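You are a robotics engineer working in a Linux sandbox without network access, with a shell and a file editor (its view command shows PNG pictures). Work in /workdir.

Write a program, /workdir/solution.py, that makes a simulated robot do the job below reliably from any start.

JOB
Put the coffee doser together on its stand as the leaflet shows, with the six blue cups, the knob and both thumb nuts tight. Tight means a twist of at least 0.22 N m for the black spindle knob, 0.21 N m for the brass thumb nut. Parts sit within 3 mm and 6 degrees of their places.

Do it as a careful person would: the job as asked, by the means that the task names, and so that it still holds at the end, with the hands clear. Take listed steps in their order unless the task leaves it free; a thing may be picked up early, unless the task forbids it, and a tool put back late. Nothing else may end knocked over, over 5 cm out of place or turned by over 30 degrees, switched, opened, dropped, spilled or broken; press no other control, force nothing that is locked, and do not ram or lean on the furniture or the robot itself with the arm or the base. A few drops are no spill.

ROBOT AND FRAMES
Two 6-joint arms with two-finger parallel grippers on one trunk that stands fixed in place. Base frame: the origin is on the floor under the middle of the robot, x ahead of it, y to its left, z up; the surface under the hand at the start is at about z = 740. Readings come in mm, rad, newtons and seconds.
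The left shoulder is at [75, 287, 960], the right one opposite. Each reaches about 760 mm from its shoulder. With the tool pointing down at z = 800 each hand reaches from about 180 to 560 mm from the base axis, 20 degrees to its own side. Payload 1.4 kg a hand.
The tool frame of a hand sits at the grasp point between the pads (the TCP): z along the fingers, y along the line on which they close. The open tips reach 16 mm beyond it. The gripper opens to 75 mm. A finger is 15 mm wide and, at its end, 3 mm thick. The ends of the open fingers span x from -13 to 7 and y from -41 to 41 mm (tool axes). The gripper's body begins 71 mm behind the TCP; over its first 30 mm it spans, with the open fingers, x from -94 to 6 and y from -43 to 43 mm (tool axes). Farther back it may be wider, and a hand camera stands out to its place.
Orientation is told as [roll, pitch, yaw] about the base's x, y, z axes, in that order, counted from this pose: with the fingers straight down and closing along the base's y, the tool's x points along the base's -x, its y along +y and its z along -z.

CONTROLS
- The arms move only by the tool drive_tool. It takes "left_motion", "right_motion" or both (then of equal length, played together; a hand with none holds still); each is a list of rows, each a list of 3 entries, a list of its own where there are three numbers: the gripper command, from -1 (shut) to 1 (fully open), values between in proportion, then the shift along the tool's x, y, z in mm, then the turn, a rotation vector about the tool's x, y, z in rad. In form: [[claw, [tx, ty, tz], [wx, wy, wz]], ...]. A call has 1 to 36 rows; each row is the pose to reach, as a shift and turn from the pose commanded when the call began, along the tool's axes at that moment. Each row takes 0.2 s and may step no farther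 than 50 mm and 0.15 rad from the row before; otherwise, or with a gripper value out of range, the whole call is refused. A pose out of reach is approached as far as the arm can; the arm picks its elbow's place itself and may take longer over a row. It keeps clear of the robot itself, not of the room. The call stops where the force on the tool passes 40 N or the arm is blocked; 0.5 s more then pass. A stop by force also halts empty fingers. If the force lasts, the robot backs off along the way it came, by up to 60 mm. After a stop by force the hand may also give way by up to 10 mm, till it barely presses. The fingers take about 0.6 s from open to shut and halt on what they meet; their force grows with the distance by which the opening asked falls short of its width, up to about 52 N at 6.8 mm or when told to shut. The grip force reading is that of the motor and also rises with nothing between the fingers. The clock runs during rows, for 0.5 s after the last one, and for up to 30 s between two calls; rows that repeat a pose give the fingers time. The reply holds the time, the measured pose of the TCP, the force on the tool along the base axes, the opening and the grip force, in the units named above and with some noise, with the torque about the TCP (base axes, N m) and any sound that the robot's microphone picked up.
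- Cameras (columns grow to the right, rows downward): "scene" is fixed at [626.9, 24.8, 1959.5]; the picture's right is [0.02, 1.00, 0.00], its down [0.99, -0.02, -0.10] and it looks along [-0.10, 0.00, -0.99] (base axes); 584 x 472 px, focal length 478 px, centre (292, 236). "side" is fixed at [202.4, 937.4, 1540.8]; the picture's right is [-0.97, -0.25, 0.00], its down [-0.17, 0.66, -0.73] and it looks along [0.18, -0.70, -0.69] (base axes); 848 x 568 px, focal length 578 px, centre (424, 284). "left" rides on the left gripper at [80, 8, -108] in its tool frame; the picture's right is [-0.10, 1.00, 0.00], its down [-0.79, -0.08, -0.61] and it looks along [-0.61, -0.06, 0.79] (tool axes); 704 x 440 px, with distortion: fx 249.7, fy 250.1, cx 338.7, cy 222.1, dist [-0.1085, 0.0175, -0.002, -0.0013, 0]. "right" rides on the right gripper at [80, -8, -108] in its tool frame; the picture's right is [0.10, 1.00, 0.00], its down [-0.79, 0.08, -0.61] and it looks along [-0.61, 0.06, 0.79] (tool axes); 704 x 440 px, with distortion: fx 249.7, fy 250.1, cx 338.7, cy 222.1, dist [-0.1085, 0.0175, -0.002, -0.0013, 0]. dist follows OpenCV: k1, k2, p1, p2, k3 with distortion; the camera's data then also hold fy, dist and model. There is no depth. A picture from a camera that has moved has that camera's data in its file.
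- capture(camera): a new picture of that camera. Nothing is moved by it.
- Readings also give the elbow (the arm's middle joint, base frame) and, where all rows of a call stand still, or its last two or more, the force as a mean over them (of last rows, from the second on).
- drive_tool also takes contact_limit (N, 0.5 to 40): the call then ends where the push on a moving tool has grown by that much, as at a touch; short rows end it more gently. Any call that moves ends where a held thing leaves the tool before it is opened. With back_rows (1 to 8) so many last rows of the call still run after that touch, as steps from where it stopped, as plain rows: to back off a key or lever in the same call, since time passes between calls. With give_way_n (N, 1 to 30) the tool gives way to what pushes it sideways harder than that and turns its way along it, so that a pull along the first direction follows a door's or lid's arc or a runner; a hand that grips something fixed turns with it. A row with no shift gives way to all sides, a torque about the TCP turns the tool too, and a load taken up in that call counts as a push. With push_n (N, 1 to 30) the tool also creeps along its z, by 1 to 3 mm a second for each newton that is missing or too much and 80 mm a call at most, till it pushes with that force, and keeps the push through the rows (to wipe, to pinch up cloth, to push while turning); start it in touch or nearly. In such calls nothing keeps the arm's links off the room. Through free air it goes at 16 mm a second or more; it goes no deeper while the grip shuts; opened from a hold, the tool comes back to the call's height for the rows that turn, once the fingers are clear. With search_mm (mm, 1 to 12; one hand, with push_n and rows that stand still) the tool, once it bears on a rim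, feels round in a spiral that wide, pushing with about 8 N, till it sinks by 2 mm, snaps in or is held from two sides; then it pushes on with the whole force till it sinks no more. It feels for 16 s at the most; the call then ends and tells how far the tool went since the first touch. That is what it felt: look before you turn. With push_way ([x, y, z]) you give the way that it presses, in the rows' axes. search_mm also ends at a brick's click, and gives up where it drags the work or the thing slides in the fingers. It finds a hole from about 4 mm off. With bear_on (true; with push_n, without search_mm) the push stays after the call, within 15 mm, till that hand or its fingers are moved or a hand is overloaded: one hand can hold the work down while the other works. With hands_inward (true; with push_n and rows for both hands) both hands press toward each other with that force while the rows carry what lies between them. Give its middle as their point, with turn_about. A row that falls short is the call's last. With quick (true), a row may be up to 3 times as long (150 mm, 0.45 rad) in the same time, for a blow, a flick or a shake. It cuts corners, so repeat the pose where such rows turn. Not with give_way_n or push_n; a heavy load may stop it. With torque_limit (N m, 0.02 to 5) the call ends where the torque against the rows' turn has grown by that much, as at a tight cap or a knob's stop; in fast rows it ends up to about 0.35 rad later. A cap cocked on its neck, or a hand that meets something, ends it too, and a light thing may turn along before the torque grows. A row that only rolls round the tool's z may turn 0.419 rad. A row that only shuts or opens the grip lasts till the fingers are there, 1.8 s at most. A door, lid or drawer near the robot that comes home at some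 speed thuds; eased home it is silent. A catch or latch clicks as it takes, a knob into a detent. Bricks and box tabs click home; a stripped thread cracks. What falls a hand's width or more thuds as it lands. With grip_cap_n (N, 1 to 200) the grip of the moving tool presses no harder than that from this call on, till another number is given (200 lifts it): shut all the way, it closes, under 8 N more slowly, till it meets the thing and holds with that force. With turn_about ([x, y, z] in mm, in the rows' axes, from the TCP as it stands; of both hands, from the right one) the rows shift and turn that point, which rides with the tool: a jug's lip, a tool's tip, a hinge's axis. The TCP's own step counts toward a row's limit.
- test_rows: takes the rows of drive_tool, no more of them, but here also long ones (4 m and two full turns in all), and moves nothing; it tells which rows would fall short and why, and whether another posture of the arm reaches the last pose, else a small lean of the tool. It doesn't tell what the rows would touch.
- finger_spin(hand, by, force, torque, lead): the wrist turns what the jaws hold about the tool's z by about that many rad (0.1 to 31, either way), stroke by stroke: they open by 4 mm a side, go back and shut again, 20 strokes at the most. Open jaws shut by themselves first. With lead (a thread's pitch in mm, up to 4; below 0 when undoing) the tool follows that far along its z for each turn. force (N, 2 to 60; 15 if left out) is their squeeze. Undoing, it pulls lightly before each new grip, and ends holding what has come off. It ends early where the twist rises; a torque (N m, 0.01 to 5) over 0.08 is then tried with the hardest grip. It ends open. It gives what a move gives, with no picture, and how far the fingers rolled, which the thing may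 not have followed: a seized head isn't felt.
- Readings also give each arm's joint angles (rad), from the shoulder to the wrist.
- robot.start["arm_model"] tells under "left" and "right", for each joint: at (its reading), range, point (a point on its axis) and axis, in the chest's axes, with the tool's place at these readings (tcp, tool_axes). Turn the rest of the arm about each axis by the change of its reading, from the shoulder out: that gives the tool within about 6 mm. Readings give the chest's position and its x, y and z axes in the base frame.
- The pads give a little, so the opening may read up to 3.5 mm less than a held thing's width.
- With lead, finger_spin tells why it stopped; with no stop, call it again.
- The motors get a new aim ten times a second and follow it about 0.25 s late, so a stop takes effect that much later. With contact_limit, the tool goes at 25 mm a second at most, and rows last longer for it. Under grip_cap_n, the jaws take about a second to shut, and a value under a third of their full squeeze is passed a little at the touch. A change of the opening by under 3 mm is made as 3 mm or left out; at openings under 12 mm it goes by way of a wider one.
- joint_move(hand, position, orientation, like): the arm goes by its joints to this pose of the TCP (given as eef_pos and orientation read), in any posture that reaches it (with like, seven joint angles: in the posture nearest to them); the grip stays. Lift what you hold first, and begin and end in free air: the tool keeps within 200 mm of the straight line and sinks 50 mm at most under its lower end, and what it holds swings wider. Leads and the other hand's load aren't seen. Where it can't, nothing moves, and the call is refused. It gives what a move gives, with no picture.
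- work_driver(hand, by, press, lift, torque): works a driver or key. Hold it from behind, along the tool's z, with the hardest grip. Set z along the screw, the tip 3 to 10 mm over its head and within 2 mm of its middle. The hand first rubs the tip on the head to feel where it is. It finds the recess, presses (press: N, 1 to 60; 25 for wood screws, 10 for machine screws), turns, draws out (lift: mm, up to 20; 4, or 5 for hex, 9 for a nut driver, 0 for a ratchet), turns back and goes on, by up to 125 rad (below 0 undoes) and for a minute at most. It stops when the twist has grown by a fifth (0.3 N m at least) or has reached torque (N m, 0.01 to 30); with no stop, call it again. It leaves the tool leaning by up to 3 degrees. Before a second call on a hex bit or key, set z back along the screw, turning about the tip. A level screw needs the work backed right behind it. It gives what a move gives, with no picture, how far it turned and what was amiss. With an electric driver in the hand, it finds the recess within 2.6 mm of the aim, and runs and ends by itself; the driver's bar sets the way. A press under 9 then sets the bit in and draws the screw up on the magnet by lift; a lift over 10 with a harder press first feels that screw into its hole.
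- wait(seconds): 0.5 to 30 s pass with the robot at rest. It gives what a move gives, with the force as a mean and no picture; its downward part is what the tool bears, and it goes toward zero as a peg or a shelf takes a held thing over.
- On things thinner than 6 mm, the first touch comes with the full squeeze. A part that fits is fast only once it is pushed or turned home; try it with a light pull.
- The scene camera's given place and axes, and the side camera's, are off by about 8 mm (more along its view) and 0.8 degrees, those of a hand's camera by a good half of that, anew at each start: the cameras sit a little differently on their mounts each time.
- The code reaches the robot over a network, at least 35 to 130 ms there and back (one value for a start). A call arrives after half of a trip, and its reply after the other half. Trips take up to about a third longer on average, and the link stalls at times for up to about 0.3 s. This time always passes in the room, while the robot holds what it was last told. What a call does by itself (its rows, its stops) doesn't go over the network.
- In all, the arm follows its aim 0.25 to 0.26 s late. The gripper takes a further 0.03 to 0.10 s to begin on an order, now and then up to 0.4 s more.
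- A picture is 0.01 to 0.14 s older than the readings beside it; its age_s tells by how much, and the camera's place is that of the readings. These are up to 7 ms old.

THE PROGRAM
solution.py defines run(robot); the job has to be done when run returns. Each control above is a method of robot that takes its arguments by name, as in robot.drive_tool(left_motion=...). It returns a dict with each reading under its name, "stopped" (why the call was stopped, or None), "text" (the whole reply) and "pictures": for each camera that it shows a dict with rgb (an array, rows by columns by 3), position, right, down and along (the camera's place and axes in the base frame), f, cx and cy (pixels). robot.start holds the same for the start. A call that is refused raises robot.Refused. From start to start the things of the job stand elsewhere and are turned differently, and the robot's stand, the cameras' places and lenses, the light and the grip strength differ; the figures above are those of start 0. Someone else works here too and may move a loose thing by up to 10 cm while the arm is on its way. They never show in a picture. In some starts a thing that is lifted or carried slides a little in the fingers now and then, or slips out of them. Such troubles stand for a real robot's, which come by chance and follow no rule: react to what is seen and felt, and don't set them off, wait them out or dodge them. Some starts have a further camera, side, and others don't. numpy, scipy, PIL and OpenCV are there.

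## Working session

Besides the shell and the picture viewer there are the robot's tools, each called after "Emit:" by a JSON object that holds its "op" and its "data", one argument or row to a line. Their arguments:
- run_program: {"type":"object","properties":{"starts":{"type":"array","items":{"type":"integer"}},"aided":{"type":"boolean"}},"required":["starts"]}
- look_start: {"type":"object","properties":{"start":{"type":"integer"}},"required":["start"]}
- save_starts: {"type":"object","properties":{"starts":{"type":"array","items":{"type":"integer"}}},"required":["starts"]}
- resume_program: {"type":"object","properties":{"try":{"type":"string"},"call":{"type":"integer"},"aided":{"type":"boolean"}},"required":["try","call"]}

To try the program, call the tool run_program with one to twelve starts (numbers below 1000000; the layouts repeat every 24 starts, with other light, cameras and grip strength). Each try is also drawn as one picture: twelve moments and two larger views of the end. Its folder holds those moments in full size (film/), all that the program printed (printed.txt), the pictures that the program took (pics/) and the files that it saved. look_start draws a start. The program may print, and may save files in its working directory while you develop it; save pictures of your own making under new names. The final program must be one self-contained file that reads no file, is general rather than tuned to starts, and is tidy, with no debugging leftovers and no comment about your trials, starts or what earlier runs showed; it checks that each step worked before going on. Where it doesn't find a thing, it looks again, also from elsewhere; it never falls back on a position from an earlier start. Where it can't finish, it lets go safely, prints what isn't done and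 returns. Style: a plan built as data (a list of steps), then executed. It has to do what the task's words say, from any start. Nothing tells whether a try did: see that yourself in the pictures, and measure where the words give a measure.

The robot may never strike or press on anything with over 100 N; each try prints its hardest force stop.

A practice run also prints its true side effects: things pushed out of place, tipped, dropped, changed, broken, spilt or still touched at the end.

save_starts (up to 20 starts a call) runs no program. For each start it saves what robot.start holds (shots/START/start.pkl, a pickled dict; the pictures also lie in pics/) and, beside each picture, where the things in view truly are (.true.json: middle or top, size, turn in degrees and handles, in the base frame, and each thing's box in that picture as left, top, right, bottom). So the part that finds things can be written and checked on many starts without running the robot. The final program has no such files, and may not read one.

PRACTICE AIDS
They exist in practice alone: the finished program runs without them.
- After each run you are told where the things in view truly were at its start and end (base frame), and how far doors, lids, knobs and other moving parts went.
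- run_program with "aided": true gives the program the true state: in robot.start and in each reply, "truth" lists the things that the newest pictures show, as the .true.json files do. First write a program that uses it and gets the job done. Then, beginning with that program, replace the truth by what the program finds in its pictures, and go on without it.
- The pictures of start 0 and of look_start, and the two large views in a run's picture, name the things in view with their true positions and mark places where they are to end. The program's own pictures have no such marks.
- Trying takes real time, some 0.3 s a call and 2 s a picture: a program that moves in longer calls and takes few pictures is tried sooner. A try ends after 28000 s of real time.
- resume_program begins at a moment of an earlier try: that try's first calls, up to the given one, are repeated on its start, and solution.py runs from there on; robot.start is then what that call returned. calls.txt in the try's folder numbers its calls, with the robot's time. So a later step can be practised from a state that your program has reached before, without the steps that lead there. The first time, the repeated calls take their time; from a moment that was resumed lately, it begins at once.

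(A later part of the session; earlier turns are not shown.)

```bash
cd /workdir; grep -v '^   \[' runs/023_start0/log.txt | cut -c1-200 | head -330
```

```text
   find stand [(1.93, [510.7, 161.3, 740.0])]
   find leaflet [(2.16, [720.0, 71.2, 740.0])]
   find plate [(2.54, [553.5, 405.7, 740.0])]
   find disc [(2.59, [509.8, 550.9, 740.0])]
   find rotor [(2.49, [351.7, 364.0, 740.0])]
   find bridge [(2.82, [493.2, -13.6, 740.0])]
   find lid [(2.42, [713.2, -256.5, 740.0])]
   find holder [(2.28, [567.8, -128.8, 740.0])]
   find cup [(2.76, [290.0, 153.8, 740.0]), (2.73, [437.6, -144.8, 740.0]), (2.73, [341.7, 5.0, 740.0]), (2.69, [402.9, -74.7, 740.0]), (2.61, [537.5, -252.3, 740.0]), (2.6, [426.3, -337.2, 740.0])]
   find red cup [(2.84, [348.1, -150.7, 740.0]), (2.8, [475.8, -87.6, 740.0])]
   find knob [(2.87, [659.6, 174.0, 740.0])]
   find nut [(2.52, [352.5, 99.1, 740.0]), (2.41, [270.8, -14.6, 740.0])]
   find spacer [(2.57, [352.3, 163.3, 740.0]), (2.44, [267.1, 83.9, 740.0])]
   find hopper [(2.51, [649.8, -119.3, 740.0]), (1.21, [434.1, -74.8, 740.0])]
   mount [-2.7 -0.5  3.1 -1.7 -0.8 -4.9]
   look#8 r d [-1.   4.4  5.5] [-50.8  10.4  58.7] sta0.63
   look#10 r d [ 5.9 -3.4 -3.2] [-12.4   3.    0.2] sta0.66
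   look#12 r d [ 0.7 -2.6 -2.1] [-2.9 -2.9  0.9] sta0.62
   look#14 r d [-0.   0.7  0.3] [-0.1 -3.1 -2.6] sta0.63
   look#16 r d [1.  0.1 0.6] [1.8 0.6 1.3] sta0.73
   look#18 r d [ 0.5 -0.  -0.2] [ 2.1 -0.7  0.1] sta0.69
   look#20 r d [-0.4 -0.5 -0.4] [-1.3  0.2  1. ] sta0.63
   mount [ 0.   3.3 -1.6 -4.5 -3.1  5.3]
   look#25 l d [-13.    3.5  -2.8] [  3.3 -53.6   4.3] sta0.66
   look#27 l d [-0.5 -0.3 -0.8] [4.7 7.9 2. ] sta0.63
   look#29 l d [-1.   1.8  1. ] [-3.  -0.5 -3. ] sta0.66
   look#31 l d [-1.6 -1.5 -1.1] [-2.  -5.9  0.5] sta0.68
   look#33 l d [ 0.4 -0.2  0.4] [-0.1 -3.9  2.9] sta0.68
   look#35 l d [-0.1 -0.2 -0.9] [-0.8 -0.2 -1. ] sta0.66
   look#37 l d [-0.   0.2 -0.3] [ 1.6 -0.1 -0.4] sta0.59
== state ready call 37 t 98.9
** pick plate [553.4 405.9 740. ] left cost 0.6 lean 23 yaw -11 -> -31 [-4.1  2.4 28. ] to [510.7 161.3 785. ] tilt 0 t 99
   look#39 l d [ 0.1 -1.2 -0.5] [-9.   2.3 -2.9] sta0.64 pla0.73
   look#41 l d [0.1 0.  0. ] [ 1.4  1.  -0.6] sta0.65 pla0.72
   settle 0.4443116004944435 [ 0.5  0.1  0.9  3.1  5.6 -2.8]
   gap 27.7 52.2
   look#44 l d [ 0.2 -0.3  0.1] [-1.9  1.5 -1.1] sta0.62 pla0.71
   hold [-0.4  0.2 -0.8 -3.4 -8.   1.4]
   look#47 l d [0.8 0.7 1.1] [ 1.9  2.6 -3.2] sta0.68 pla0.64
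   look#49 l d [0.5 0.1 0.3] [-0.3  2.8 -2.3] sta0.70 pla0.65
   slid [ 0.1 -0.1 -0.1  0.8 -2.3 -2.9]
   at [-0.5 -0.6 88.9] [ 0.4  6.5 -1.7] [-1.1, 0.1, -1.2] 27.7
   at [ 0.8 -2.3 80.2] [-2.6 -5.6 -4.4] [-0.6, 1.3, -1.3] 27.7
   at [-0.1 -0.  72.8] [-0.7 -0.1 -0.6] [-0.6, 0.2, -0.8] 27.7
   at [ 0.3  1.5 64.3] [-1.  -0.1  2.7] [-1.2, -0.3, -0.5] 27.7
   at [ 0.2  0.4 56.1] [-1.  -0.   0.4] [-0.5, 0.5, -0.2] 27.7
   at [-0.1 -1.  47.9] [-0.9 -0.2 -2.4] [-1.0, 0.7, -1.2] 27.7
   at [ 0.3 -0.8 40.3] [-0.6 -3.3  0.3] [-0.3, -0.6, 0.0] 27.7
   at [-0.4  0.  32. ] [ 2.1 -1.5  1.5] [-1.2, 0.4, -0.8] 27.7
   at [ 1.6 -0.1 24.8] [-5.4 -1.9 -3.5] [0.1, -0.4, -1.1] 27.7
   look#59 l d [-1.2  0.1 -0.9] [ 0.2 -4.5  0.9] sta0.72 pla0.68
   stuck [ -0.3   0.4  18.6  -5.6 -13.3  12. ] [0. 0.]
   at [-0.8 -0.8 22.2] [-1.   3.4  0.3] [-2.7, 1.9, -1.7] 27.7
   look#62 l d [-0.4  0.1  0.3] [ 0.9 -2.1  0.1] sta0.72 pla0.68
   stuck [ 0.5 -0.3 20.2  0.5 -3.   8.4] [ 0.2 -0.2]
   at [-0.5  0.3 15.2] [0.9 5.  1.8] [0.8, 0.2, -2.4] 27.7
   at [-0.3 -0.2  6.7] [  1.2   2.5 -13.3] [0.5, -0.2, 0.6] 27.7
   at [-0.1 -0.2  0.8] [  2.2   4.9 -13.3] [0.2, 0.3, 3.4] 27.7
   look#69 l d [-0.1  0.2 -1. ] [-0.6  2.4  0.8] sta0.68 pla0.71
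   end [ -0.3  -0.2   0.3  -5.6   1.6 -14.4] True [([518.0, 155.0, 796.0], -90.0, 0)]
== state s01 call 69 t 157.8
** pick rotor [351.6 364.1 740. ] left cost 0.4 lean 23 yaw 4 -> -11 [-2.3  0.4 29.5] to [510.7 161.3 795. ] tilt 0 t 158
   look#71 l d [-0.3  0.7  0.6] [-1.7  2.1  1.8] sta0.65 pla0.76 rot0.60
   look#73 l d [ 0.  -0.2 -0.5] [ 0.4 -3.2 -1.4] sta0.68 pla0.80 rot0.60
   settle 0.9502567368213937 [-0.5  0.8 -1.  -3.1  3.8  2.9]
   gap 37.1 51.8
   look#75 l d [-0.1 -0.1  0.1] [ 1.6 -0.4 -1.4] sta0.66 pla0.77 rot0.60
   hold [ 0.3 -0.   0.8  4.7 -5.6 -4.5]
   look#78 l d [-0.1  0.2  0.2] [ 0.6  0.9 -2.3] sta0.68 pla0.73 rot0.66
   look#80 l d [ 0.1  0.1 -0.3] [-2.7  0.7  1. ] sta0.68 pla0.67 rot0.66
   slid [-0.1 -0.  -0.1  1.2 -0.3  3.3]
   at [ 0.  -1.1 79.3] [-1.7  5.1 -2.2] [-0.1, 0.6, -2.1] 37.1
   at [-0.3  0.3 69. ] [3.6 0.4 4.4] [0.4, -0.1, -3.1] 37.1
   at [-2.6 -0.9 59.2] [-4.2  3.7 -4.6] [-1.1, 0.2, -2.4] 37.1
   at [-0.6 -0.1 50.2] [ 0.2 -1.9 -1.9] [-0.2, -0.2, -1.4] 37.1
   at [-0.7  0.5 42.1] [ 2.  -1.3  0.2] [-0.5, 0.0, -1.7] 37.1
   at [-0.1  1.  32.4] [ 0.7 -0.6  1.3] [-1.2, -0.3, -1.8] 37.1
   at [-0.3  0.5 23.7] [-1.   2.9  2.4] [0.9, 0.7, -1.9] 37.1
   at [-0.3  0.2 14.8] [-1.8  0.1  1.7] [1.0, 0.9, -2.4] 37.1
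   at [ 0.3 -0.   7.6] [ 1.6 -5.4 -0.5] [1.4, 0.4, -1.7] 37.1
   at [0.7 0.8 1.2] [ 1.4 -4.1  1.3] [0.8, 0.9, 0.1] 37.1
   at [ 0.1 -0.   1.1] [ 1.7 -3.6 -0.6] [1.2, 0.9, 0.4] 37.1
   look#94 l d [-0.3 -0.7 -0.5] [ 1.7  0.7 -0.3] sta0.67 pla0.68 rot0.56
   end [-0.1  0.   0.3 -0.7 -0.3  9.7] True [([518.0, 155.0, 813.0], -89.0, 0)]
== state s02 call 94 t 203.4
** pick cup [338.5   4.3 740. ] left cost 0.5 lean 23 yaw -40 -> -11 [-2.2  1.9 32.5] to [562.7 160.7 795. ] tilt 0 t 203
   look#96 l d [-0.   0.1  0.4] [-0.8  0.6  1.1] sta0.67 pla0.66 rot0.66 cup0.67
   look#98 l d [-0.3  0.1  0.1] [ 3.1 -1.3  0.9] sta0.68 pla0.72 rot0.70 cup0.60 nut0.67 nut0.70
   settle 0.25086102280889283 [-0.   0.3 -0.4 -5.1  7.  -2.2]
   gap 31.2 52.2
   look#101 l d [ 0.2 -0.3 -0.2] [ 2.3 -1.9  0. ] sta0.68 pla0.72 rot0.70 cup0.57 nut0.69 nut0.69
   hold [ -0.2   0.1   0.5   8.1 -19.1   2.2]
   look#104 l d [-0.4 -0.4 -0.1] [-1.3 -2.   2.4] sta0.66 pla0.77 rot0.63 cup0.60
   look#106 l d [ 0.1 -0.5  0.2] [-0.7  0.3  0. ] sta0.64 pla0.68 rot0.62 cup0.57
   slid [ -0.2   0.1  -0.  -10.2  -1.6  -0. ]
   at [ 1.3  0.3 12.9] [ 5.6 -1.9 -0.2] [0.4, -0.2, 0.9] 31.2
   at [1.2 0.6 5.7] [-4.  -3.1 -0.2] [1.2, -1.3, 0.8] 31.2
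   look#109 l d [ 0.1  0.3 -0.1] [ 1.1 -1.  -0.6] sta0.67 pla0.74 rot0.63 cup0.57
   stuck [ 1.9  0.5  4.3  4.3 -3.   0.6] [0. 0.]
   at [ 0.9 -0.1  6.3] [-0.7 -6.9  1.9] [5.4, -1.4, -0.7] 31.2
   look#112 l d [ 0.2  0.1 -0.5] [ 0.9 -0.9  1.6] sta0.66 pla0.78 rot0.60 cup0.62
   stuck [ 0.7 -0.3  1.  -0.9 -6.6  1.3] [-0.9 -0.3]
   look#116 l d [-0.8 -0.3 -0.4] [ 0.1  1.9 -1. ] sta0.67 pla0.78 rot0.67 cup0.68
   end [-0.3 -0.1 -0.4 -4.3 -3.5  0. ] True [([518.0, 155.0, 813.0], -90.0, 0), ([296.0, 146.0, 762.0], -45.0, 0), ([548.0, -260.0, 762.0], 94.0, 0), ([447.0, -153.0, 762.0], 161.0, 0), ([570.0, 155.0
== state s03 call 116 t 247.2
** pick cup [289.3 154.6 740. ] left cost 0.6 lean 23 yaw -40 -> -31 [-2.2  1.9 32.5] to [537.3 206.1 795. ] tilt 0 t 247
   look#118 l d [-0.2 -0.3  0.7] [-0.7  0.9  1.2] sta0.69 pla0.74 rot0.68 cup0.65 cup0.63 spa0.75
   look#120 l d [-0.2  0.1  0.3] [0.6 0.4 1.7] sta0.72 pla0.68 rot0.71 cup0.66 nut0.72 spa0.83 spa0.81
   settle 0.9307586889536481 [ 0.9 -0.3 -2.1 -1.  -0.8 -2.8]
   gap 31.6 52.0
   look#122 l d [ 0.2 -0.3  0.1] [-0.1  0.7  0.7] sta0.72 pla0.68 rot0.73 cup0.60 nut0.71 spa0.78 spa0.80
   hold [-1.1  1.1  2.   2.9 -7.3  5.6]
   look#125 l d [-0.2 -0.1 -0.4] [ 0.3 -1.5  2. ] sta0.65 pla0.74 rot0.59 cup0.59 cup0.72
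   look#127 l d [-0.1 -0.1 -0.2] [-0.1 -0.9  0.1] sta0.67 pla0.76 rot0.60 cup0.62 cup0.74
   slid [ 0.1 -0.3 -0.3  0.9 -1.3  0.2]
   at [ 0.8  0.4 13. ] [-6.6 -0.7 -0.8] [1.2, 0.0, 0.4] 31.6
   at [ 0.6 -0.8  4.8] [-1.  -5.4  2.8] [1.1, -0.1, 1.7] 31.6
   at [ 0.7 -1.3 -1.1] [-1.9 -2.4 -4.3] [1.7, -0.4, 3.4] 31.6
   look#133 l d [-0.4 -0.9 -0.4] [ 1.2  0.6 -1.7] sta0.65 pla0.75 rot0.68 cup0.67 cup0.66
   end [-0.1 -0.  -0.8 -5.6 -4.4 -0.1] True [([518.0, 155.0, 813.0], -89.0, 0), ([544.0, 200.0, 817.0], -36.0, 0), ([548.0, -260.0, 762.0], 94.0, 0), ([447.0, -153.0, 762.0], 161.0, 0), ([570.0, 155.0
== state s04 call 133 t 285.2
** pick cup [401.3 -74.2 740. ] left cost 0.8 lean 23 yaw -50 -> -41 [-1.9  2.2 32.5] to [536.2 116.  795. ] tilt 0 t 285
   look#135 l d [-0.9 -0.3  0.3] [-1.  -0.2  2.8] sta0.69 pla0.72 cup0.68
   look#137 l d [-0.2  0.4 -0.3] [ 1.9 -2.4 -0.6] sta0.64 cup0.64 cup0.61 red0.63 red0.58
   settle 0.752251245427224 [ 0.1  0.8 -0.3 -0.6  7.8 -1.3]
   gap 31.6 51.9
   look#140 l d [ 0.1  0.  -0.5] [ 1.2 -1.5  0.4] sta0.65 cup0.69 cup0.59 red0.65 red0.58
   hold [ -0.3   0.5  -0.4  -6.1 -10.3   1.1]
   look#143 l d [ 0.1  0.  -0.1] [-1.4  0.1  0.5] sta0.60 pla0.69 rot0.61 cup0.64 cup0.60 cup0.57
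   look#145 l d [-0.2  0.  -0. ] [-0.7 -2.4 -2.4] sta0.62 pla0.72 rot0.65 cup0.62 cup0.63 cup0.59
   slid [-0.1  0.4  0.2  3.2 -0.8  0.1]
   at [ 0.6  0.8 13.5] [-2.8 -1.2  0.3] [-0.4, 0.1, 1.0] 31.6
   at [ 1.3 -1.2  4.5] [-2.1 -4.  -2.9] [1.3, 0.8, 1.5] 31.6
   at [ 0.7 -1.3 -0.8] [-5.1 -6.4  1.5] [0.4, -0.4, 2.4] 31.6
   look#151 l d [ 0.5  0.4 -0. ] [1.6 3.9 5.8] sta0.63 pla0.67 rot0.62 cup0.65 cup0.63 cup0.62
   end [-0.1  0.2 -0.3 -4.7 -3.   0. ] True [([518.0, 155.0, 813.0], -89.0, 0), ([544.0, 200.0, 817.0], -36.0, 0), ([548.0, -260.0, 762.0], 94.0, 0), ([447.0, -153.0, 762.0], 161.0, 0), ([570.0, 155.0
== state s05 call 151 t 321.9
** pick cup [ 435.5 -146.3  740. ] left cost 0.8 lean 35 yaw -50 -> -11 [-2.4  2.9 31.9] to [485.3 206.6 795. ] tilt 0 t 322
   look#153 l d [-0.3 -0.4 -0.7] [-3.6 -4.3 -2.9] cup0.64
   look#155 l d [ 0.8  0.1 -1.4] [-1.4 -2.8  2.3] cup0.61 red0.57 red0.57
   settle 0.19898259212486927 [-0.1  0.1 -0.3  2.8 -6.7  3.5]
   gap 32.0 52.0
   look#158 l d [ 0.2 -0.  -1.2] [-3.1 -2.2  0.3] cup0.62 red0.60 red0.60
   hold [-1.2  1.7  0.4 -6.1  2.3 -5.1]
   look#161 l d [-0.2  0.1 -0.4] [ 0.4  0.2 -0.6] sta0.66 pla0.76 rot0.64 cup0.84 cup0.65 cup0.64
   look#163 l d [-0.1  0.2 -0. ] [-0.4 -2.5  1.5] sta0.67 pla0.77 rot0.63 cup0.72 cup0.66 cup0.64 cup0.62
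   slid [-0.6  0.6  0.2  3.7  4.9  0.1]
   at [-0.1 -0.5 12.7] [-4.4  0.4  2.3] [0.0, -0.3, 1.0] 32.0
   at [ 0.5 -0.3  3.7] [-0.8 -0.2 -3.7] [-0.3, -0.7, 1.7] 32.0
   at [ 1.2 -0.  -0.6] [-0.   0.2  0.5] [-1.0, 0.8, 4.6] 32.0
   look#169 l d [-0.3  0.1 -0.6] [-1.   1.4  1.2] sta0.67 pla0.76 rot0.69 cup0.72 cup0.67 cup0.70 cup0.68
   end [-0.  -0.1 -0.8  0.9 -3.1  0. ] True [([518.0, 155.0, 813.0], -89.0, 0), ([544.0, 200.0, 817.0], -36.0, 0), ([548.0, -260.0, 762.0], 94.0, 0), ([492.0, 200.0, 817.0], -160.0, 0), ([570.0, 155.0
== state s06 call 169 t 360.4
** pick cup [ 537.6 -256.3  740. ] right cost 0.9 lean 35 yaw 10 -> 39 [-3.7 -0.7 31.9] to [484.2 116.6 795. ] tilt 0 t 360
   look#172 r d [-0.7  0.2  0.5] [ 2.8 -0.9 -3. ] sta0.63 pla0.53 rot0.57 cup0.66
   look#174 r d [-0.8 -0.1 -0.8] [-0.4 -1.  -0.4] sta0.68 pla0.75 rot0.66 cup0.69
   settle 0.29417248997731726 [ 0.4 -0.1 -1.  -3.6  9.9  3.3]
   gap 31.6 51.9
   look#178 r d [-0.1  0.2 -1.2] [ 1.2 -2.5  0.6] sta0.65 pla0.76 rot0.74 cup0.66
   hold [ -0.9  -0.3   0.8   6.1 -15.4  -2.7]
   look#181 r d [ 0.4 -0.5  1.5] [-0.9  2.8  3.1] sta0.63 pla0.64 rot0.57 cup0.80 cup0.67 cup0.63 cup0.61
   look#183 r d [ 0.1 -0.   0.6] [-0.3  1.   1.4] sta0.62 pla0.65 rot0.57 cup0.62 cup0.63 cup0.65 cup0.57
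   slid [-0.3 -0.1  0.1 -0.9 -0.8 -0. ]
   at [-0.4  0.6 13.9] [-1.7 -3.1  2.3] [-0.5, 0.2, 1.0] 31.6
   at [ 0.7 -0.7  6.1] [ 1.9 -1.8 -1.6] [-2.1, -1.0, 1.2] 31.6
   at [ 1.5  0.9 -0.1] [ 8.5 -2.8 -3.6] [-0.3, -0.4, 2.0] 31.6
   look#189 r d [ 0.5 -0.8 -0.8] [-1.8 -0.1 -3.9] sta0.63 pla0.67 rot0.62 cup0.66 cup0.68 cup0.69 cup0.59 cup0.57
   end [ 0.5 -0.3 -0.2  1.4  0.8 -0.1] True [([518.0, 155.0, 813.0], -89.0, 0), ([544.0, 201.0, 817.0], -36.0, 0), ([493.0, 110.0, 817.0], 122.0, 0), ([492.0, 200.0, 817.0], -160.0, 0), ([570.0, 156.0
== state s07 call 189 t 403.1
** pick cup [ 425.7 -341.6  740. ] right cost 1.3 lean 40 yaw -10 -> 39 [-4.   0.7 31.4] to [458.7 161.9 795. ] tilt 0 t 403
   look#191 r d [-0.4  0.2 -0.2] [ 1.  -0.8  1.2] sta0.64 cup0.66
   look#193 r d [-0.9  0.1 -0.8] [0.5 1.  0.1] cup0.67
   settle 0.4316537078282628 [ 0.2 -0.4 -1.2 -1.6 11.3 -1.4]
   gap 30.8 51.6
   look#197 r d [-0.   0.2 -0.2] [0.3 0.2 0.5] cup0.67
   hold [ -0.5  -0.    1.1  -1.9 -16.   -1.4]
   look#200 r d [-0.3  0.1  0.3] [ 1.7 -4.  -0.9] sta0.62 pla0.68 rot0.63 cup0.58 cup0.59 cup0.63 cup0.59 cup0.61
   look#202 r d [-0.4  0.7 -0.4] [ 1.3 -1.1 -3. ] sta0.66 pla0.64 rot0.66 cup0.81 cup0.57 cup0.67 cup0.58 cup0.60
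   slid [-0.2  0.1  0.  -3.8 -0.9 -0.3]
   at [ 0.4  1.1 12.1] [ 3.  -7.3 -0.6] [0.7, 0.1, 1.7] 30.8
   at [0.6 1.9 6. ] [ 6.9 -2.7  5.1] [0.3, -0.6, 2.4] 30.8
   at [ 1.   0.5 -0.4] [ 0.6 -2.4 -0.9] [0.4, 1.0, 1.7] 30.8
   look#208 r d [ 0.7 -0.8 -0.7] [-1.9  2.9 -2. ] sta0.65 pla0.71 rot0.66 cup0.60 cup0.65 cup0.63 cup0.64 cup0.58 cup0.61
   end [ 0.1 -0.1 -0.5  0.2  2.  -0. ] True [([518.0, 155.0, 813.0], -89.0, 0), ([544.0, 201.0, 817.0], -36.0, 0), ([493.0, 110.0, 817.0], 122.0, 0), ([492.0, 200.0, 817.0], -160.0, 0), ([570.0, 156.0
== state s08 call 208 t 439.9
** pick disc [510.  552.9 740. ] left cost 0.6 lean 23 yaw 34 -> -31 [-3.3 -1.9 25. ] to [510.7 161.3 831. ] tilt 0 t 440
   look#212 l d [-0.   0.   0.5] [0.9 1.1 0.1] dis0.73
   look#214 l d [ 0.1 -0.2  0.3] [-1.2  0.9 -0.7] dis0.69
   settle 0.5673465064164985 [-0.5  0.1  0.6  1.8  4.3 -0.4]
   gap 30.8 52.4
   look#217 l d [0. 0. 0.] [0. 0. 0.] dis0.71
   hold [ 0.7  0.4 -0.9  0.6 -5.6  2.2]
   look#220 l d [0.2 0.1 0.3] [ 1.   4.8 -2.4] sta0.74 pla0.78 dis0.67 rot0.67 cup0.60 cup0.65 cup0.75 cup0.61 cup0.69
   look#222 l d [0.5 0.5 0.1] [ 1.2  1.1 -2.5] sta0.73 pla0.76 dis0.68 rot0.66 cup0.58 cup0.65 cup0.60 cup0.69
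   slid [ 0.1 -0.1  1.9  0.4 -0.6 27.8]
   at [-0.1 -0.5 41.8] [ 4.4  2.7 -2.7] [4.7, -0.1, -1.6] 30.8
   at [-0.6 -1.7 32.6] [-3.5  0.6 -2.5] [0.5, 0.1, -1.6] 30.8
   at [-1.2  0.2 23.8] [-0.   6.5  0.8] [0.0, 0.1, -1.0] 30.8
   at [-0.4 -0.1 15.5] [-1.1  3.2  0.5] [0.5, -0.5, -1.0] 30.8
   at [-0.8 -0.3  7.1] [ 0.1 -1.1 -0. ] [-0.2, 0.5, -0.9] 30.8
   at [0.5 0.8 0.5] [-0.1  0.   3. ] [-0.5, -0.4, 0.8] 30.8
   look#231 l d [-0.  -0.5 -0.1] [-1.1  1.1  3.3] sta0.72 pla0.83 dis0.72 rot0.68 cup0.72 cup0.79 cup0.77 cup0.73 cup0.71 cup0.81
   end [ 0.4  0.1  0.6 -4.7  5.3 -0.2] True [([518.0, 155.0, 843.0], -150.0, 0)]
== state s09 call 231 t 490.9
** pick spacer [352.7 162.2 740. ] left cost 0.5 lean 30 yaw -20 -> -21 [-1.8  0.7 35.3] to [563.9 257.7 798. ] tilt 0 t 491
   look#233 l d [ 0.6 -0.2 -0.1] [-1.1  0.5  0.3] sta0.70 pla0.64 dis0.70 rot0.65 cup0.67 cup0.74 cup0.70 cup0.75 cup0.57 spa0.76
   look#235 l d [-0.7  0.2  0.1] [ 1.1 -0.9  0.5] sta0.69 pla0.61 rot0.65 cup0.76 cup0.79 cup0.72 nut0.70 spa0.69
   settle 1.6296381610154105 [-1.4  0.4 -0.8 11.2 12.3  0.8]
   gap 20.7 51.7
   look#240 l d [-0.1  0.2 -0. ] [-0.6  0.2  0.9] sta0.72 pla0.67 rot0.62 cup0.66 nut0.72 spa0.70
   hold [  1.2  -0.4   0.7  -4.8 -11.1  -0.8]
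   look#243 l d [ 0.4 -0.5  0.2] [1.  1.1 0.3] sta0.57 pla0.61 dis0.72 rot0.61 cup0.69 cup0.73 cup0.77 cup0.73 cup0.74 cup0.71 spa0.73
   look#245 l d [-0.2  0.2  0. ] [ 1.8  2.  -0.3] sta0.59 pla0.58 dis0.73 rot0.58 cup0.69 cup0.72 cup0.78 cup0.72 cup0.76 cup0.70 spa0.73
   slid [-0.1  0.1  0.1  1.9 -0.1 -0.1]
   at [-0.4  1.8 73.9] [4.8 0.6 2.2] [4.5, 0.0, 0.9] 20.7
   at [ 0.4 -1.2 66. ] [-4.9 -5.4 -2.7] [0.4, 0.7, 2.2] 20.7
   at [ 1.1 -0.1 56.1] [-0.4 -7.5  2.3] [-0.1, -0.2, 1.2] 20.7
   at [ 0.8 -0.2 48.2] [ 3.  -6.7  0.4] [-0.3, 0.5, 1.7] 20.7
   at [ 0.5 -0.8 39.4] [ 0.5 -8.9 -4.2] [1.8, 1.2, 1.6] 20.7
   at [ 0.3 -0.1 31.1] [-0.7 -5.2 -0. ] [0.6, -0.6, 0.3] 20.7
   at [ 0.2 -0.3 21.1] [-1.5 -1.   1.6] [-1.7, 0.1, 1.0] 20.7
   at [ 0.7 -0.3 13.6] [-1.4  0.2  1.6] [0.3, -0.4, 2.3] 20.7
   at [0.1 0.3 5.9] [ 1.5 -7.3 -4.3] [0.5, -1.1, 1.7] 20.7
   at [ 0.6 -0.7 -0.6] [-0.2 -9.4 -3.2] [0.3, 0.1, 2.1] 20.7
   look#258 l d [-0.1 -0.1 -0.1] [-0.1 -1.4 -1.5] sta0.53 pla0.66 dis0.70 rot0.60 cup0.68 cup0.68 cup0.80 cup0.69 cup0.78 cup0.67 spa0.72
   end [ 0.3  0.2  0.6 -4.2  0.2  0. ] True [([570.0, 252.0, 821.0], 33.0, 0), ([275.0, 75.0, 762.0], -4.0, 0)]
== state s10 call 258 t 541.0
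** pick spacer [266.1  84.  740. ] left cost 1.1 lean 35 yaw -60 -> -41 [-1.   1.8 34.9] to [561.6  63.7 798. ] tilt 0 t 541
   look#260 l d [ 1.2 -0.3 -0.1] [-0.6  1.3  0.1] sta0.71 pla0.78 dis0.66 rot0.72 cup0.69 cup0.34 cup0.76 cup0.73 cup0.73 spa0.78
   look#262 l d [-0.2  0.3  0. ] [ 2.6 -1.6  0.6] sta0.74 pla0.78 dis0.44 rot0.69 cup0.70 cup0.68 nut0.65 spa0.77
   settle 1.3590671429188896 [-1.1 -0.1 -0.3 -3.2 18.3 -5.1]
   gap 20.7 52.3
   slide 0.7533175745566633 0.7908661660320174 [ -2.2   4.7   2.  192.2  91.5  -9.4]
   look#267 l d [ 0. -0.  0.] [-0.8  1.8 -0.1] sta0.75 pla0.77 dis0.54 rot0.71 cup0.65 cup0.69 nut0.65 spa0.75
   hold [  0.1  -0.3   0.3   6.  -17.3   5.1]
   look#270 l d [-0.2 -0.2 -0.7] [-2.  1.  3.] sta0.67 dis0.75 cup0.71 cup0.79 spa0.76
   slide 0.7243521321690903 0.7667640865660391 [ -3.4   3.2   1.8 148.7 165.3  23.7]
   look#272 l d [ 0.6 -0.  -0.6] [-1.8 -0.3 -1. ] sta0.67 dis0.75 cup0.74 cup0.79 spa0.72
   slid [-0.1  0.4  0.4 -7.7  5.3 -0. ]
   at [ 1.7 -0.9 75.4] [-1.6 -8.2 -0.5] [-0.5, 0.3, 0.9] 20.7
   at [ 1.4 -0.5 68.6] [-2.1 -5.7 -2.6] [0.2, -0.2, 0.8] 20.7
   at [ 1.2 -1.4 61. ] [-5.5 -6.7  0.2] [1.2, -0.1, 1.1] 20.7
   at [ 1.8 -1.2 54.5] [-2.2 -3.7 -1.9] [-0.7, 0.0, 1.7] 20.7
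   at [ 0.9 -0.9 46. ] [-3.5 -4.9 -1.3] [-3.1, 0.2, 0.3] 20.7
   slide 0.7538683273441483 0.7968466144445586 [ -3.9   3.9   2.  162.7 155.9   3.9]
   look#278 l d [ 0.4 -0.6  0.2] [ 0.2 -0.4  0.6] sta0.71 dis0.69 cup0.70 cup0.73 cup0.81 spa0.75
   stuck [ 1.8 -1.3 40.3 -2.9 -9.3 -0.5] [0. 0.]
   at [ 1.8 -0.8 46.2] [-4.6 -9.5 -0. ] [4.9, -2.5, 0.1] 20.7
   at [ 1.6 -0.9 39.5] [ -6.8 -14.7  -0.4] [-0.1, -0.3, 2.3] 20.7
   look#282 l d [ 0.2 -0.3 -0.1] [-1.2 -1.1 -0.8] sta0.55 dis0.67 cup0.68 cup0.70 cup0.81 spa0.76
   stuck [  2.   -1.3  33.8  -5.5 -17.   -1.1] [-0.4  0.3]
   at [ 1.4 -2.  27.2] [-3.9 -2.3 -3.9] [1.4, -0.6, -0.1] 20.7
   at [ 1.9 -1.8 18.9] [ -8.1 -12.4   1. ] [1.2, -0.4, 1.1] 20.7
   slide 0.4332035492847403 0.5205625918790538 [ -3.7   3.9  10.8 145.4 131.3   3.2]
   look#286 l d [ 0.5 -0.  -0.2] [ 3.6 -2.3  2.2] sta0.22 dis0.60 cup0.52 cup0.62 cup0.63 spa0.51
   stuck [ -1.5   0.7  24.8 139.6 110.3   0.6] [-0.2  0.2]
   at [ 1.4  0.  24.7] [ 7.6  6.4 -2.6] [6.0, -3.7, -0.2] 20.7
   slide 0.11618391219799261 0.37005557155325836 [  4.1  -2.5 -12.3  66.   26.1  -3.7]
   look#289 l d [-0.5  0.3 -0. ] [-3.1 -1.6 -3.1] sta0.51 dis0.58 cup0.68 cup0.44 spa0.57
   stuck [ 4.4 -3.  10.2 67.  23.6 -8.1] [ 0.8 -0.2]
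   at [ 5.9 -4.5 11.6] [  2.8 -37.4 -16.4] [8.0, -5.1, -3.8] 20.3
   look#292 l d [ 0.3 -0.1  0.3] [-1.2  0.5 -3. ] sta0.69 dis0.62 cup0.60 cup0.50 cup0.11 spa0.72
   stuck [  6.   -5.2  11.  -11.1 -34.4 -21.5] [-1.7  1.6]
   at [ 6.1 -4.7 11.7] [ -9.4 -33.4  -7.7] [7.4, -4.6, -5.4] 20.3
   slide 0.33375944199873736 0.37909178426483425 [ -3.4   2.5 -19.  110.3  77.7  -8.5]
   look#296 l d [ 0.2 -0.3 -0.1] [ 0.4  0.3 -0.8] sta0.68 dis0.64 cup0.65 cup0.64 cup0.04 spa0.71
   stuck [  6.3  -5.4  10.6 -16.3 -29.1 -10.2] [-1.5  3.2]
   at [ 6.2 -5.2 12.4] [-13.2 -33.1  -7.1] [7.6, -5.4, -3.6] 20.3
   slide 0.3459299125309054 0.38168069067633476 [-12.6  11.1 -19.1  92.8  89.1  -7.4]
   look#299 l d [0.4 0.1 0.1] [-0.1 -2.1 -0.2] sta0.64 dis0.62 cup0.66 cup0.65 cup0.03 spa0.77
   stuck [  6.7  -5.5  11.6 -20.2 -34.8  -9.3] [-3.1  1.4]
   at [ 6.5 -5.2 13. ] [-20.  -38.6 -10.4] [7.8, -5.0, -3.7] 20.3
   look#302 l d [-0.2 -0.  -0. ] [ 0.8  0.3 -0.1] sta0.70 dis0.63 cup0.67 cup0.69 cup0.04 spa0.77
   stuck [  6.7  -5.3  12.  -22.9 -37.8  -9.9] [-3.1  2.5]
   at [ 6.5 -5.4 22.6] [-19.  -45.2  -5.7] [6.1, -2.8, -2.9] 20.3
   slide 0.41659840148991845 0.45627157784503586 [ -2.9   2.4  -0.2 -18.2  10.7   2.3]
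   look#306 l d [-0.4 -0.2 -0.2] [ 1.6 -5.2  1.4] sta0.35 dis0.56 cup0.65 cup0.62 spa0.65
   stuck [  5.7  -5.8  23.9 -25.3 -48.7  -5.2] [-4.8  2.3]
   at [ 5.6 -5.4 32.8] [-17.6 -38.2  -9.6] [1.5, -2.7, -3.0] 20.3
   look#309 l d [-0.4  0.2  0.1] [ 3.9 -3.4 -0.5] sta0.44 dis0.53 cup0.68 cup0.57 spa0.79
   stuck [  3.8  -3.7  32.5 -26.8 -51.3  -8.5] [-3.7  1.8]
   at [ 3.7 -3.5 39.8] [-18.1 -29.3 -10. ] [0.0, -1.8, -1.9] 20.3
   look#312 l d [ 0.4  0.3 -0.3] [-4.9  2.5 -3.3] sta0.52 dis0.62 cup0.37 cup0.69 cup0.64 spa0.81
   stuck [  2.5  -2.5  38.5 -27.2 -27.1 -11.3] [-3.   2.2]
   at [ 2.3 -3.2 35.3] [ -7.4 -12.   -1.9] [-2.7, 1.0, 0.3] 20.3
   look#315 l d [-0.3  0.3  0.4] [2.5 0.4 1. ] sta0.42 dis0.64 cup0.70 cup0.60 spa0.83
   stuck [  2.2  -2.4  30.9  -8.7 -27.5  -3.7] [-3.   2.2]
   at [ 2.7 -1.9 36.4] [-12.1 -19.7 -11.2] [0.9, -2.5, -2.0] 20.3
   look#318 l d [-0.2 -0.2 -0. ] [-0.2 -1.4 -1.4] sta0.47 dis0.62 cup0.70 cup0.62 spa0.82
   stuck [  2.   -1.8  34.2 -15.9 -22.2 -10.6] [-2.1  3.5]
   at [ 1.7 -2.1 40. ] [-14.5 -15.2 -11.8] [-0.9, -1.8, -3.2] 20.3
   look#321 l d [0.1 0.  0. ] [-0.4 -1.6  0.2] sta0.52 dis0.62 cup0.49 cup0.70 cup0.67 spa0.81
   stuck [  1.7  -1.6  37.3 -17.9 -19.2 -11.5] [-2.6  3.9]
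   at [ 1.2 -2.  33.2] [-4.  -0.5 -4.9] [-1.0, 1.4, 0.2] 20.3
   slide 0.7142432863935053 0.7473836336523867 [  4.4  -4.8   0.1  -2.2   5.2 -10.3]
   look#324 l d [-0.1 -0.2 -0.1] [-0.3  0.5  1.2] sta0.49 dis0.65 cup0.73 cup0.60 spa0.82
   stuck [  1.4  -1.6  29.3  -6.2 -20.3  -8.6] [-2.6  3.9]
   at [ 1.4 -1.8 31.3] [-10.5 -19.8  -6.7] [1.7, -2.1, -2.2] 20.3
   look#327 l d [-0.1  0.4  0.2] [ 3.1 -1.9  0.8] sta0.50 dis0.65 cup0.73 cup0.62 spa0.84
   stuck [  1.3  -1.7  28.8  -9.1 -19.6  -4.6] [-3.2  2.9]
   at [ 1.7 -1.4 32.4] [-10.5 -15.3  -3.1] [1.7, -1.8, -2.3] 20.3
   look#330 l d [-0.4 -0.2 -0.1] [-1.4  0.8  0.5] sta0.47 dis0.65 cup0.72 cup0.62 spa0.83
   stuck [  1.1  -1.7  28.2 -10.2 -13.5  -4.4] [-1.6  2.6]
   at [ 0.6 -2.  22. ] [-2.9  1.3 -8. ] [-1.6, 1.1, -0.1] 20.3
   look#333 l d [ 0.2 -0.2  0.5] [ 1.1 -0.9  1.3] sta0.44 dis0.62 cup0.71 cup0.54 spa0.72
   stuck [  1.1  -1.3  17.7  -8.8 -11.6  -3.4] [-1.6  2.6]
Trouble: the spacer does not go in
   look#338 l d [0. 0. 0.] [0. 0. 0.] spa0.85
   look#340 l d [0. 0. 0.] [0. 0. 0.] spa0.85
   slid [-0.2 -0.3 -0.  -1.6 -0.8 -0. ]
   down [ 2.4  0.1  0.1  3.7 -8.9 -1.7]
   look#345 l d [ 0.  -0.   0.2] [-0.8  1.  -0.1] spa0.76
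** pick spacer [482.4 530.8 740. ] left cost 1.0 lean 35 yaw 30 -> -41 [-1.   1.8 34.9] to [561.6  63.7 798. ] tilt 0 t 742
   look#353 l d [0.1 0.1 0.7] [-0.1 -0.5  0.2] spa0.79
   look#355 l d [ 0.1 -0.  -0.1] [-0.8  0.6 -0.2] spa0.78
   settle 0.5038773822302862 [ 0.3  0.4 -1.5  0.2 -2.7  0.5]
   gap 20.3 52.3
   slide 0.7608017156714686 0.7930620985056388 [  -5.    -2.5    2.3 -102.7  180.8   -1. ]
   look#357 l d [0. 0. 0.] [0. 0. 0.] spa0.76
   hold [-0.4  0.5  1.   7.8  1.9 -0.6]
   slide 0.7314011058051806 0.7750729376821438 [ -3.6   3.5   1.9 150.3 174.1  13.6]
   look#360 l d [-0.1  0.2 -0.8] [-1.1  3.3  1.1] sta0.66 dis0.76 cup0.76 cup0.79 spa0.73
   slide 0.7479575811927847 0.7876295148894176 [ -3.4   3.3   1.9 157.6 172.4  21. ]
   look#362 l d [ 0.7  0.1 -0.9] [-1.4 -1.5 -1.6] sta0.69 dis0.77 cup0.77 cup0.77 spa0.75
   slid [-0.1  0.6  0.3 -2.1 -0.6  0. ]
   at [ 1.  -0.1 70.9] [ 4.5 -0.6  0.5] [-0.5, 0.6, -1.4] 20.3
   at [ 1.2 -1.6 60.1] [-4.1 -6.1 -3.3] [2.2, 0.0, -0.5] 20.3
   at [ 1. -1. 51.] [-3.6 -6.5  0.6] [-2.9, 1.0, -0.5] 20.3
   at [ 1.1 -0.9 42.1] [-2.2 -4.7 -0.2] [0.4, -0.8, 0.4] 20.3
   at [ 1.2 -0.8 34.7] [-2.6 -6.   0. ] [1.1, -1.1, 1.3] 20.3
```

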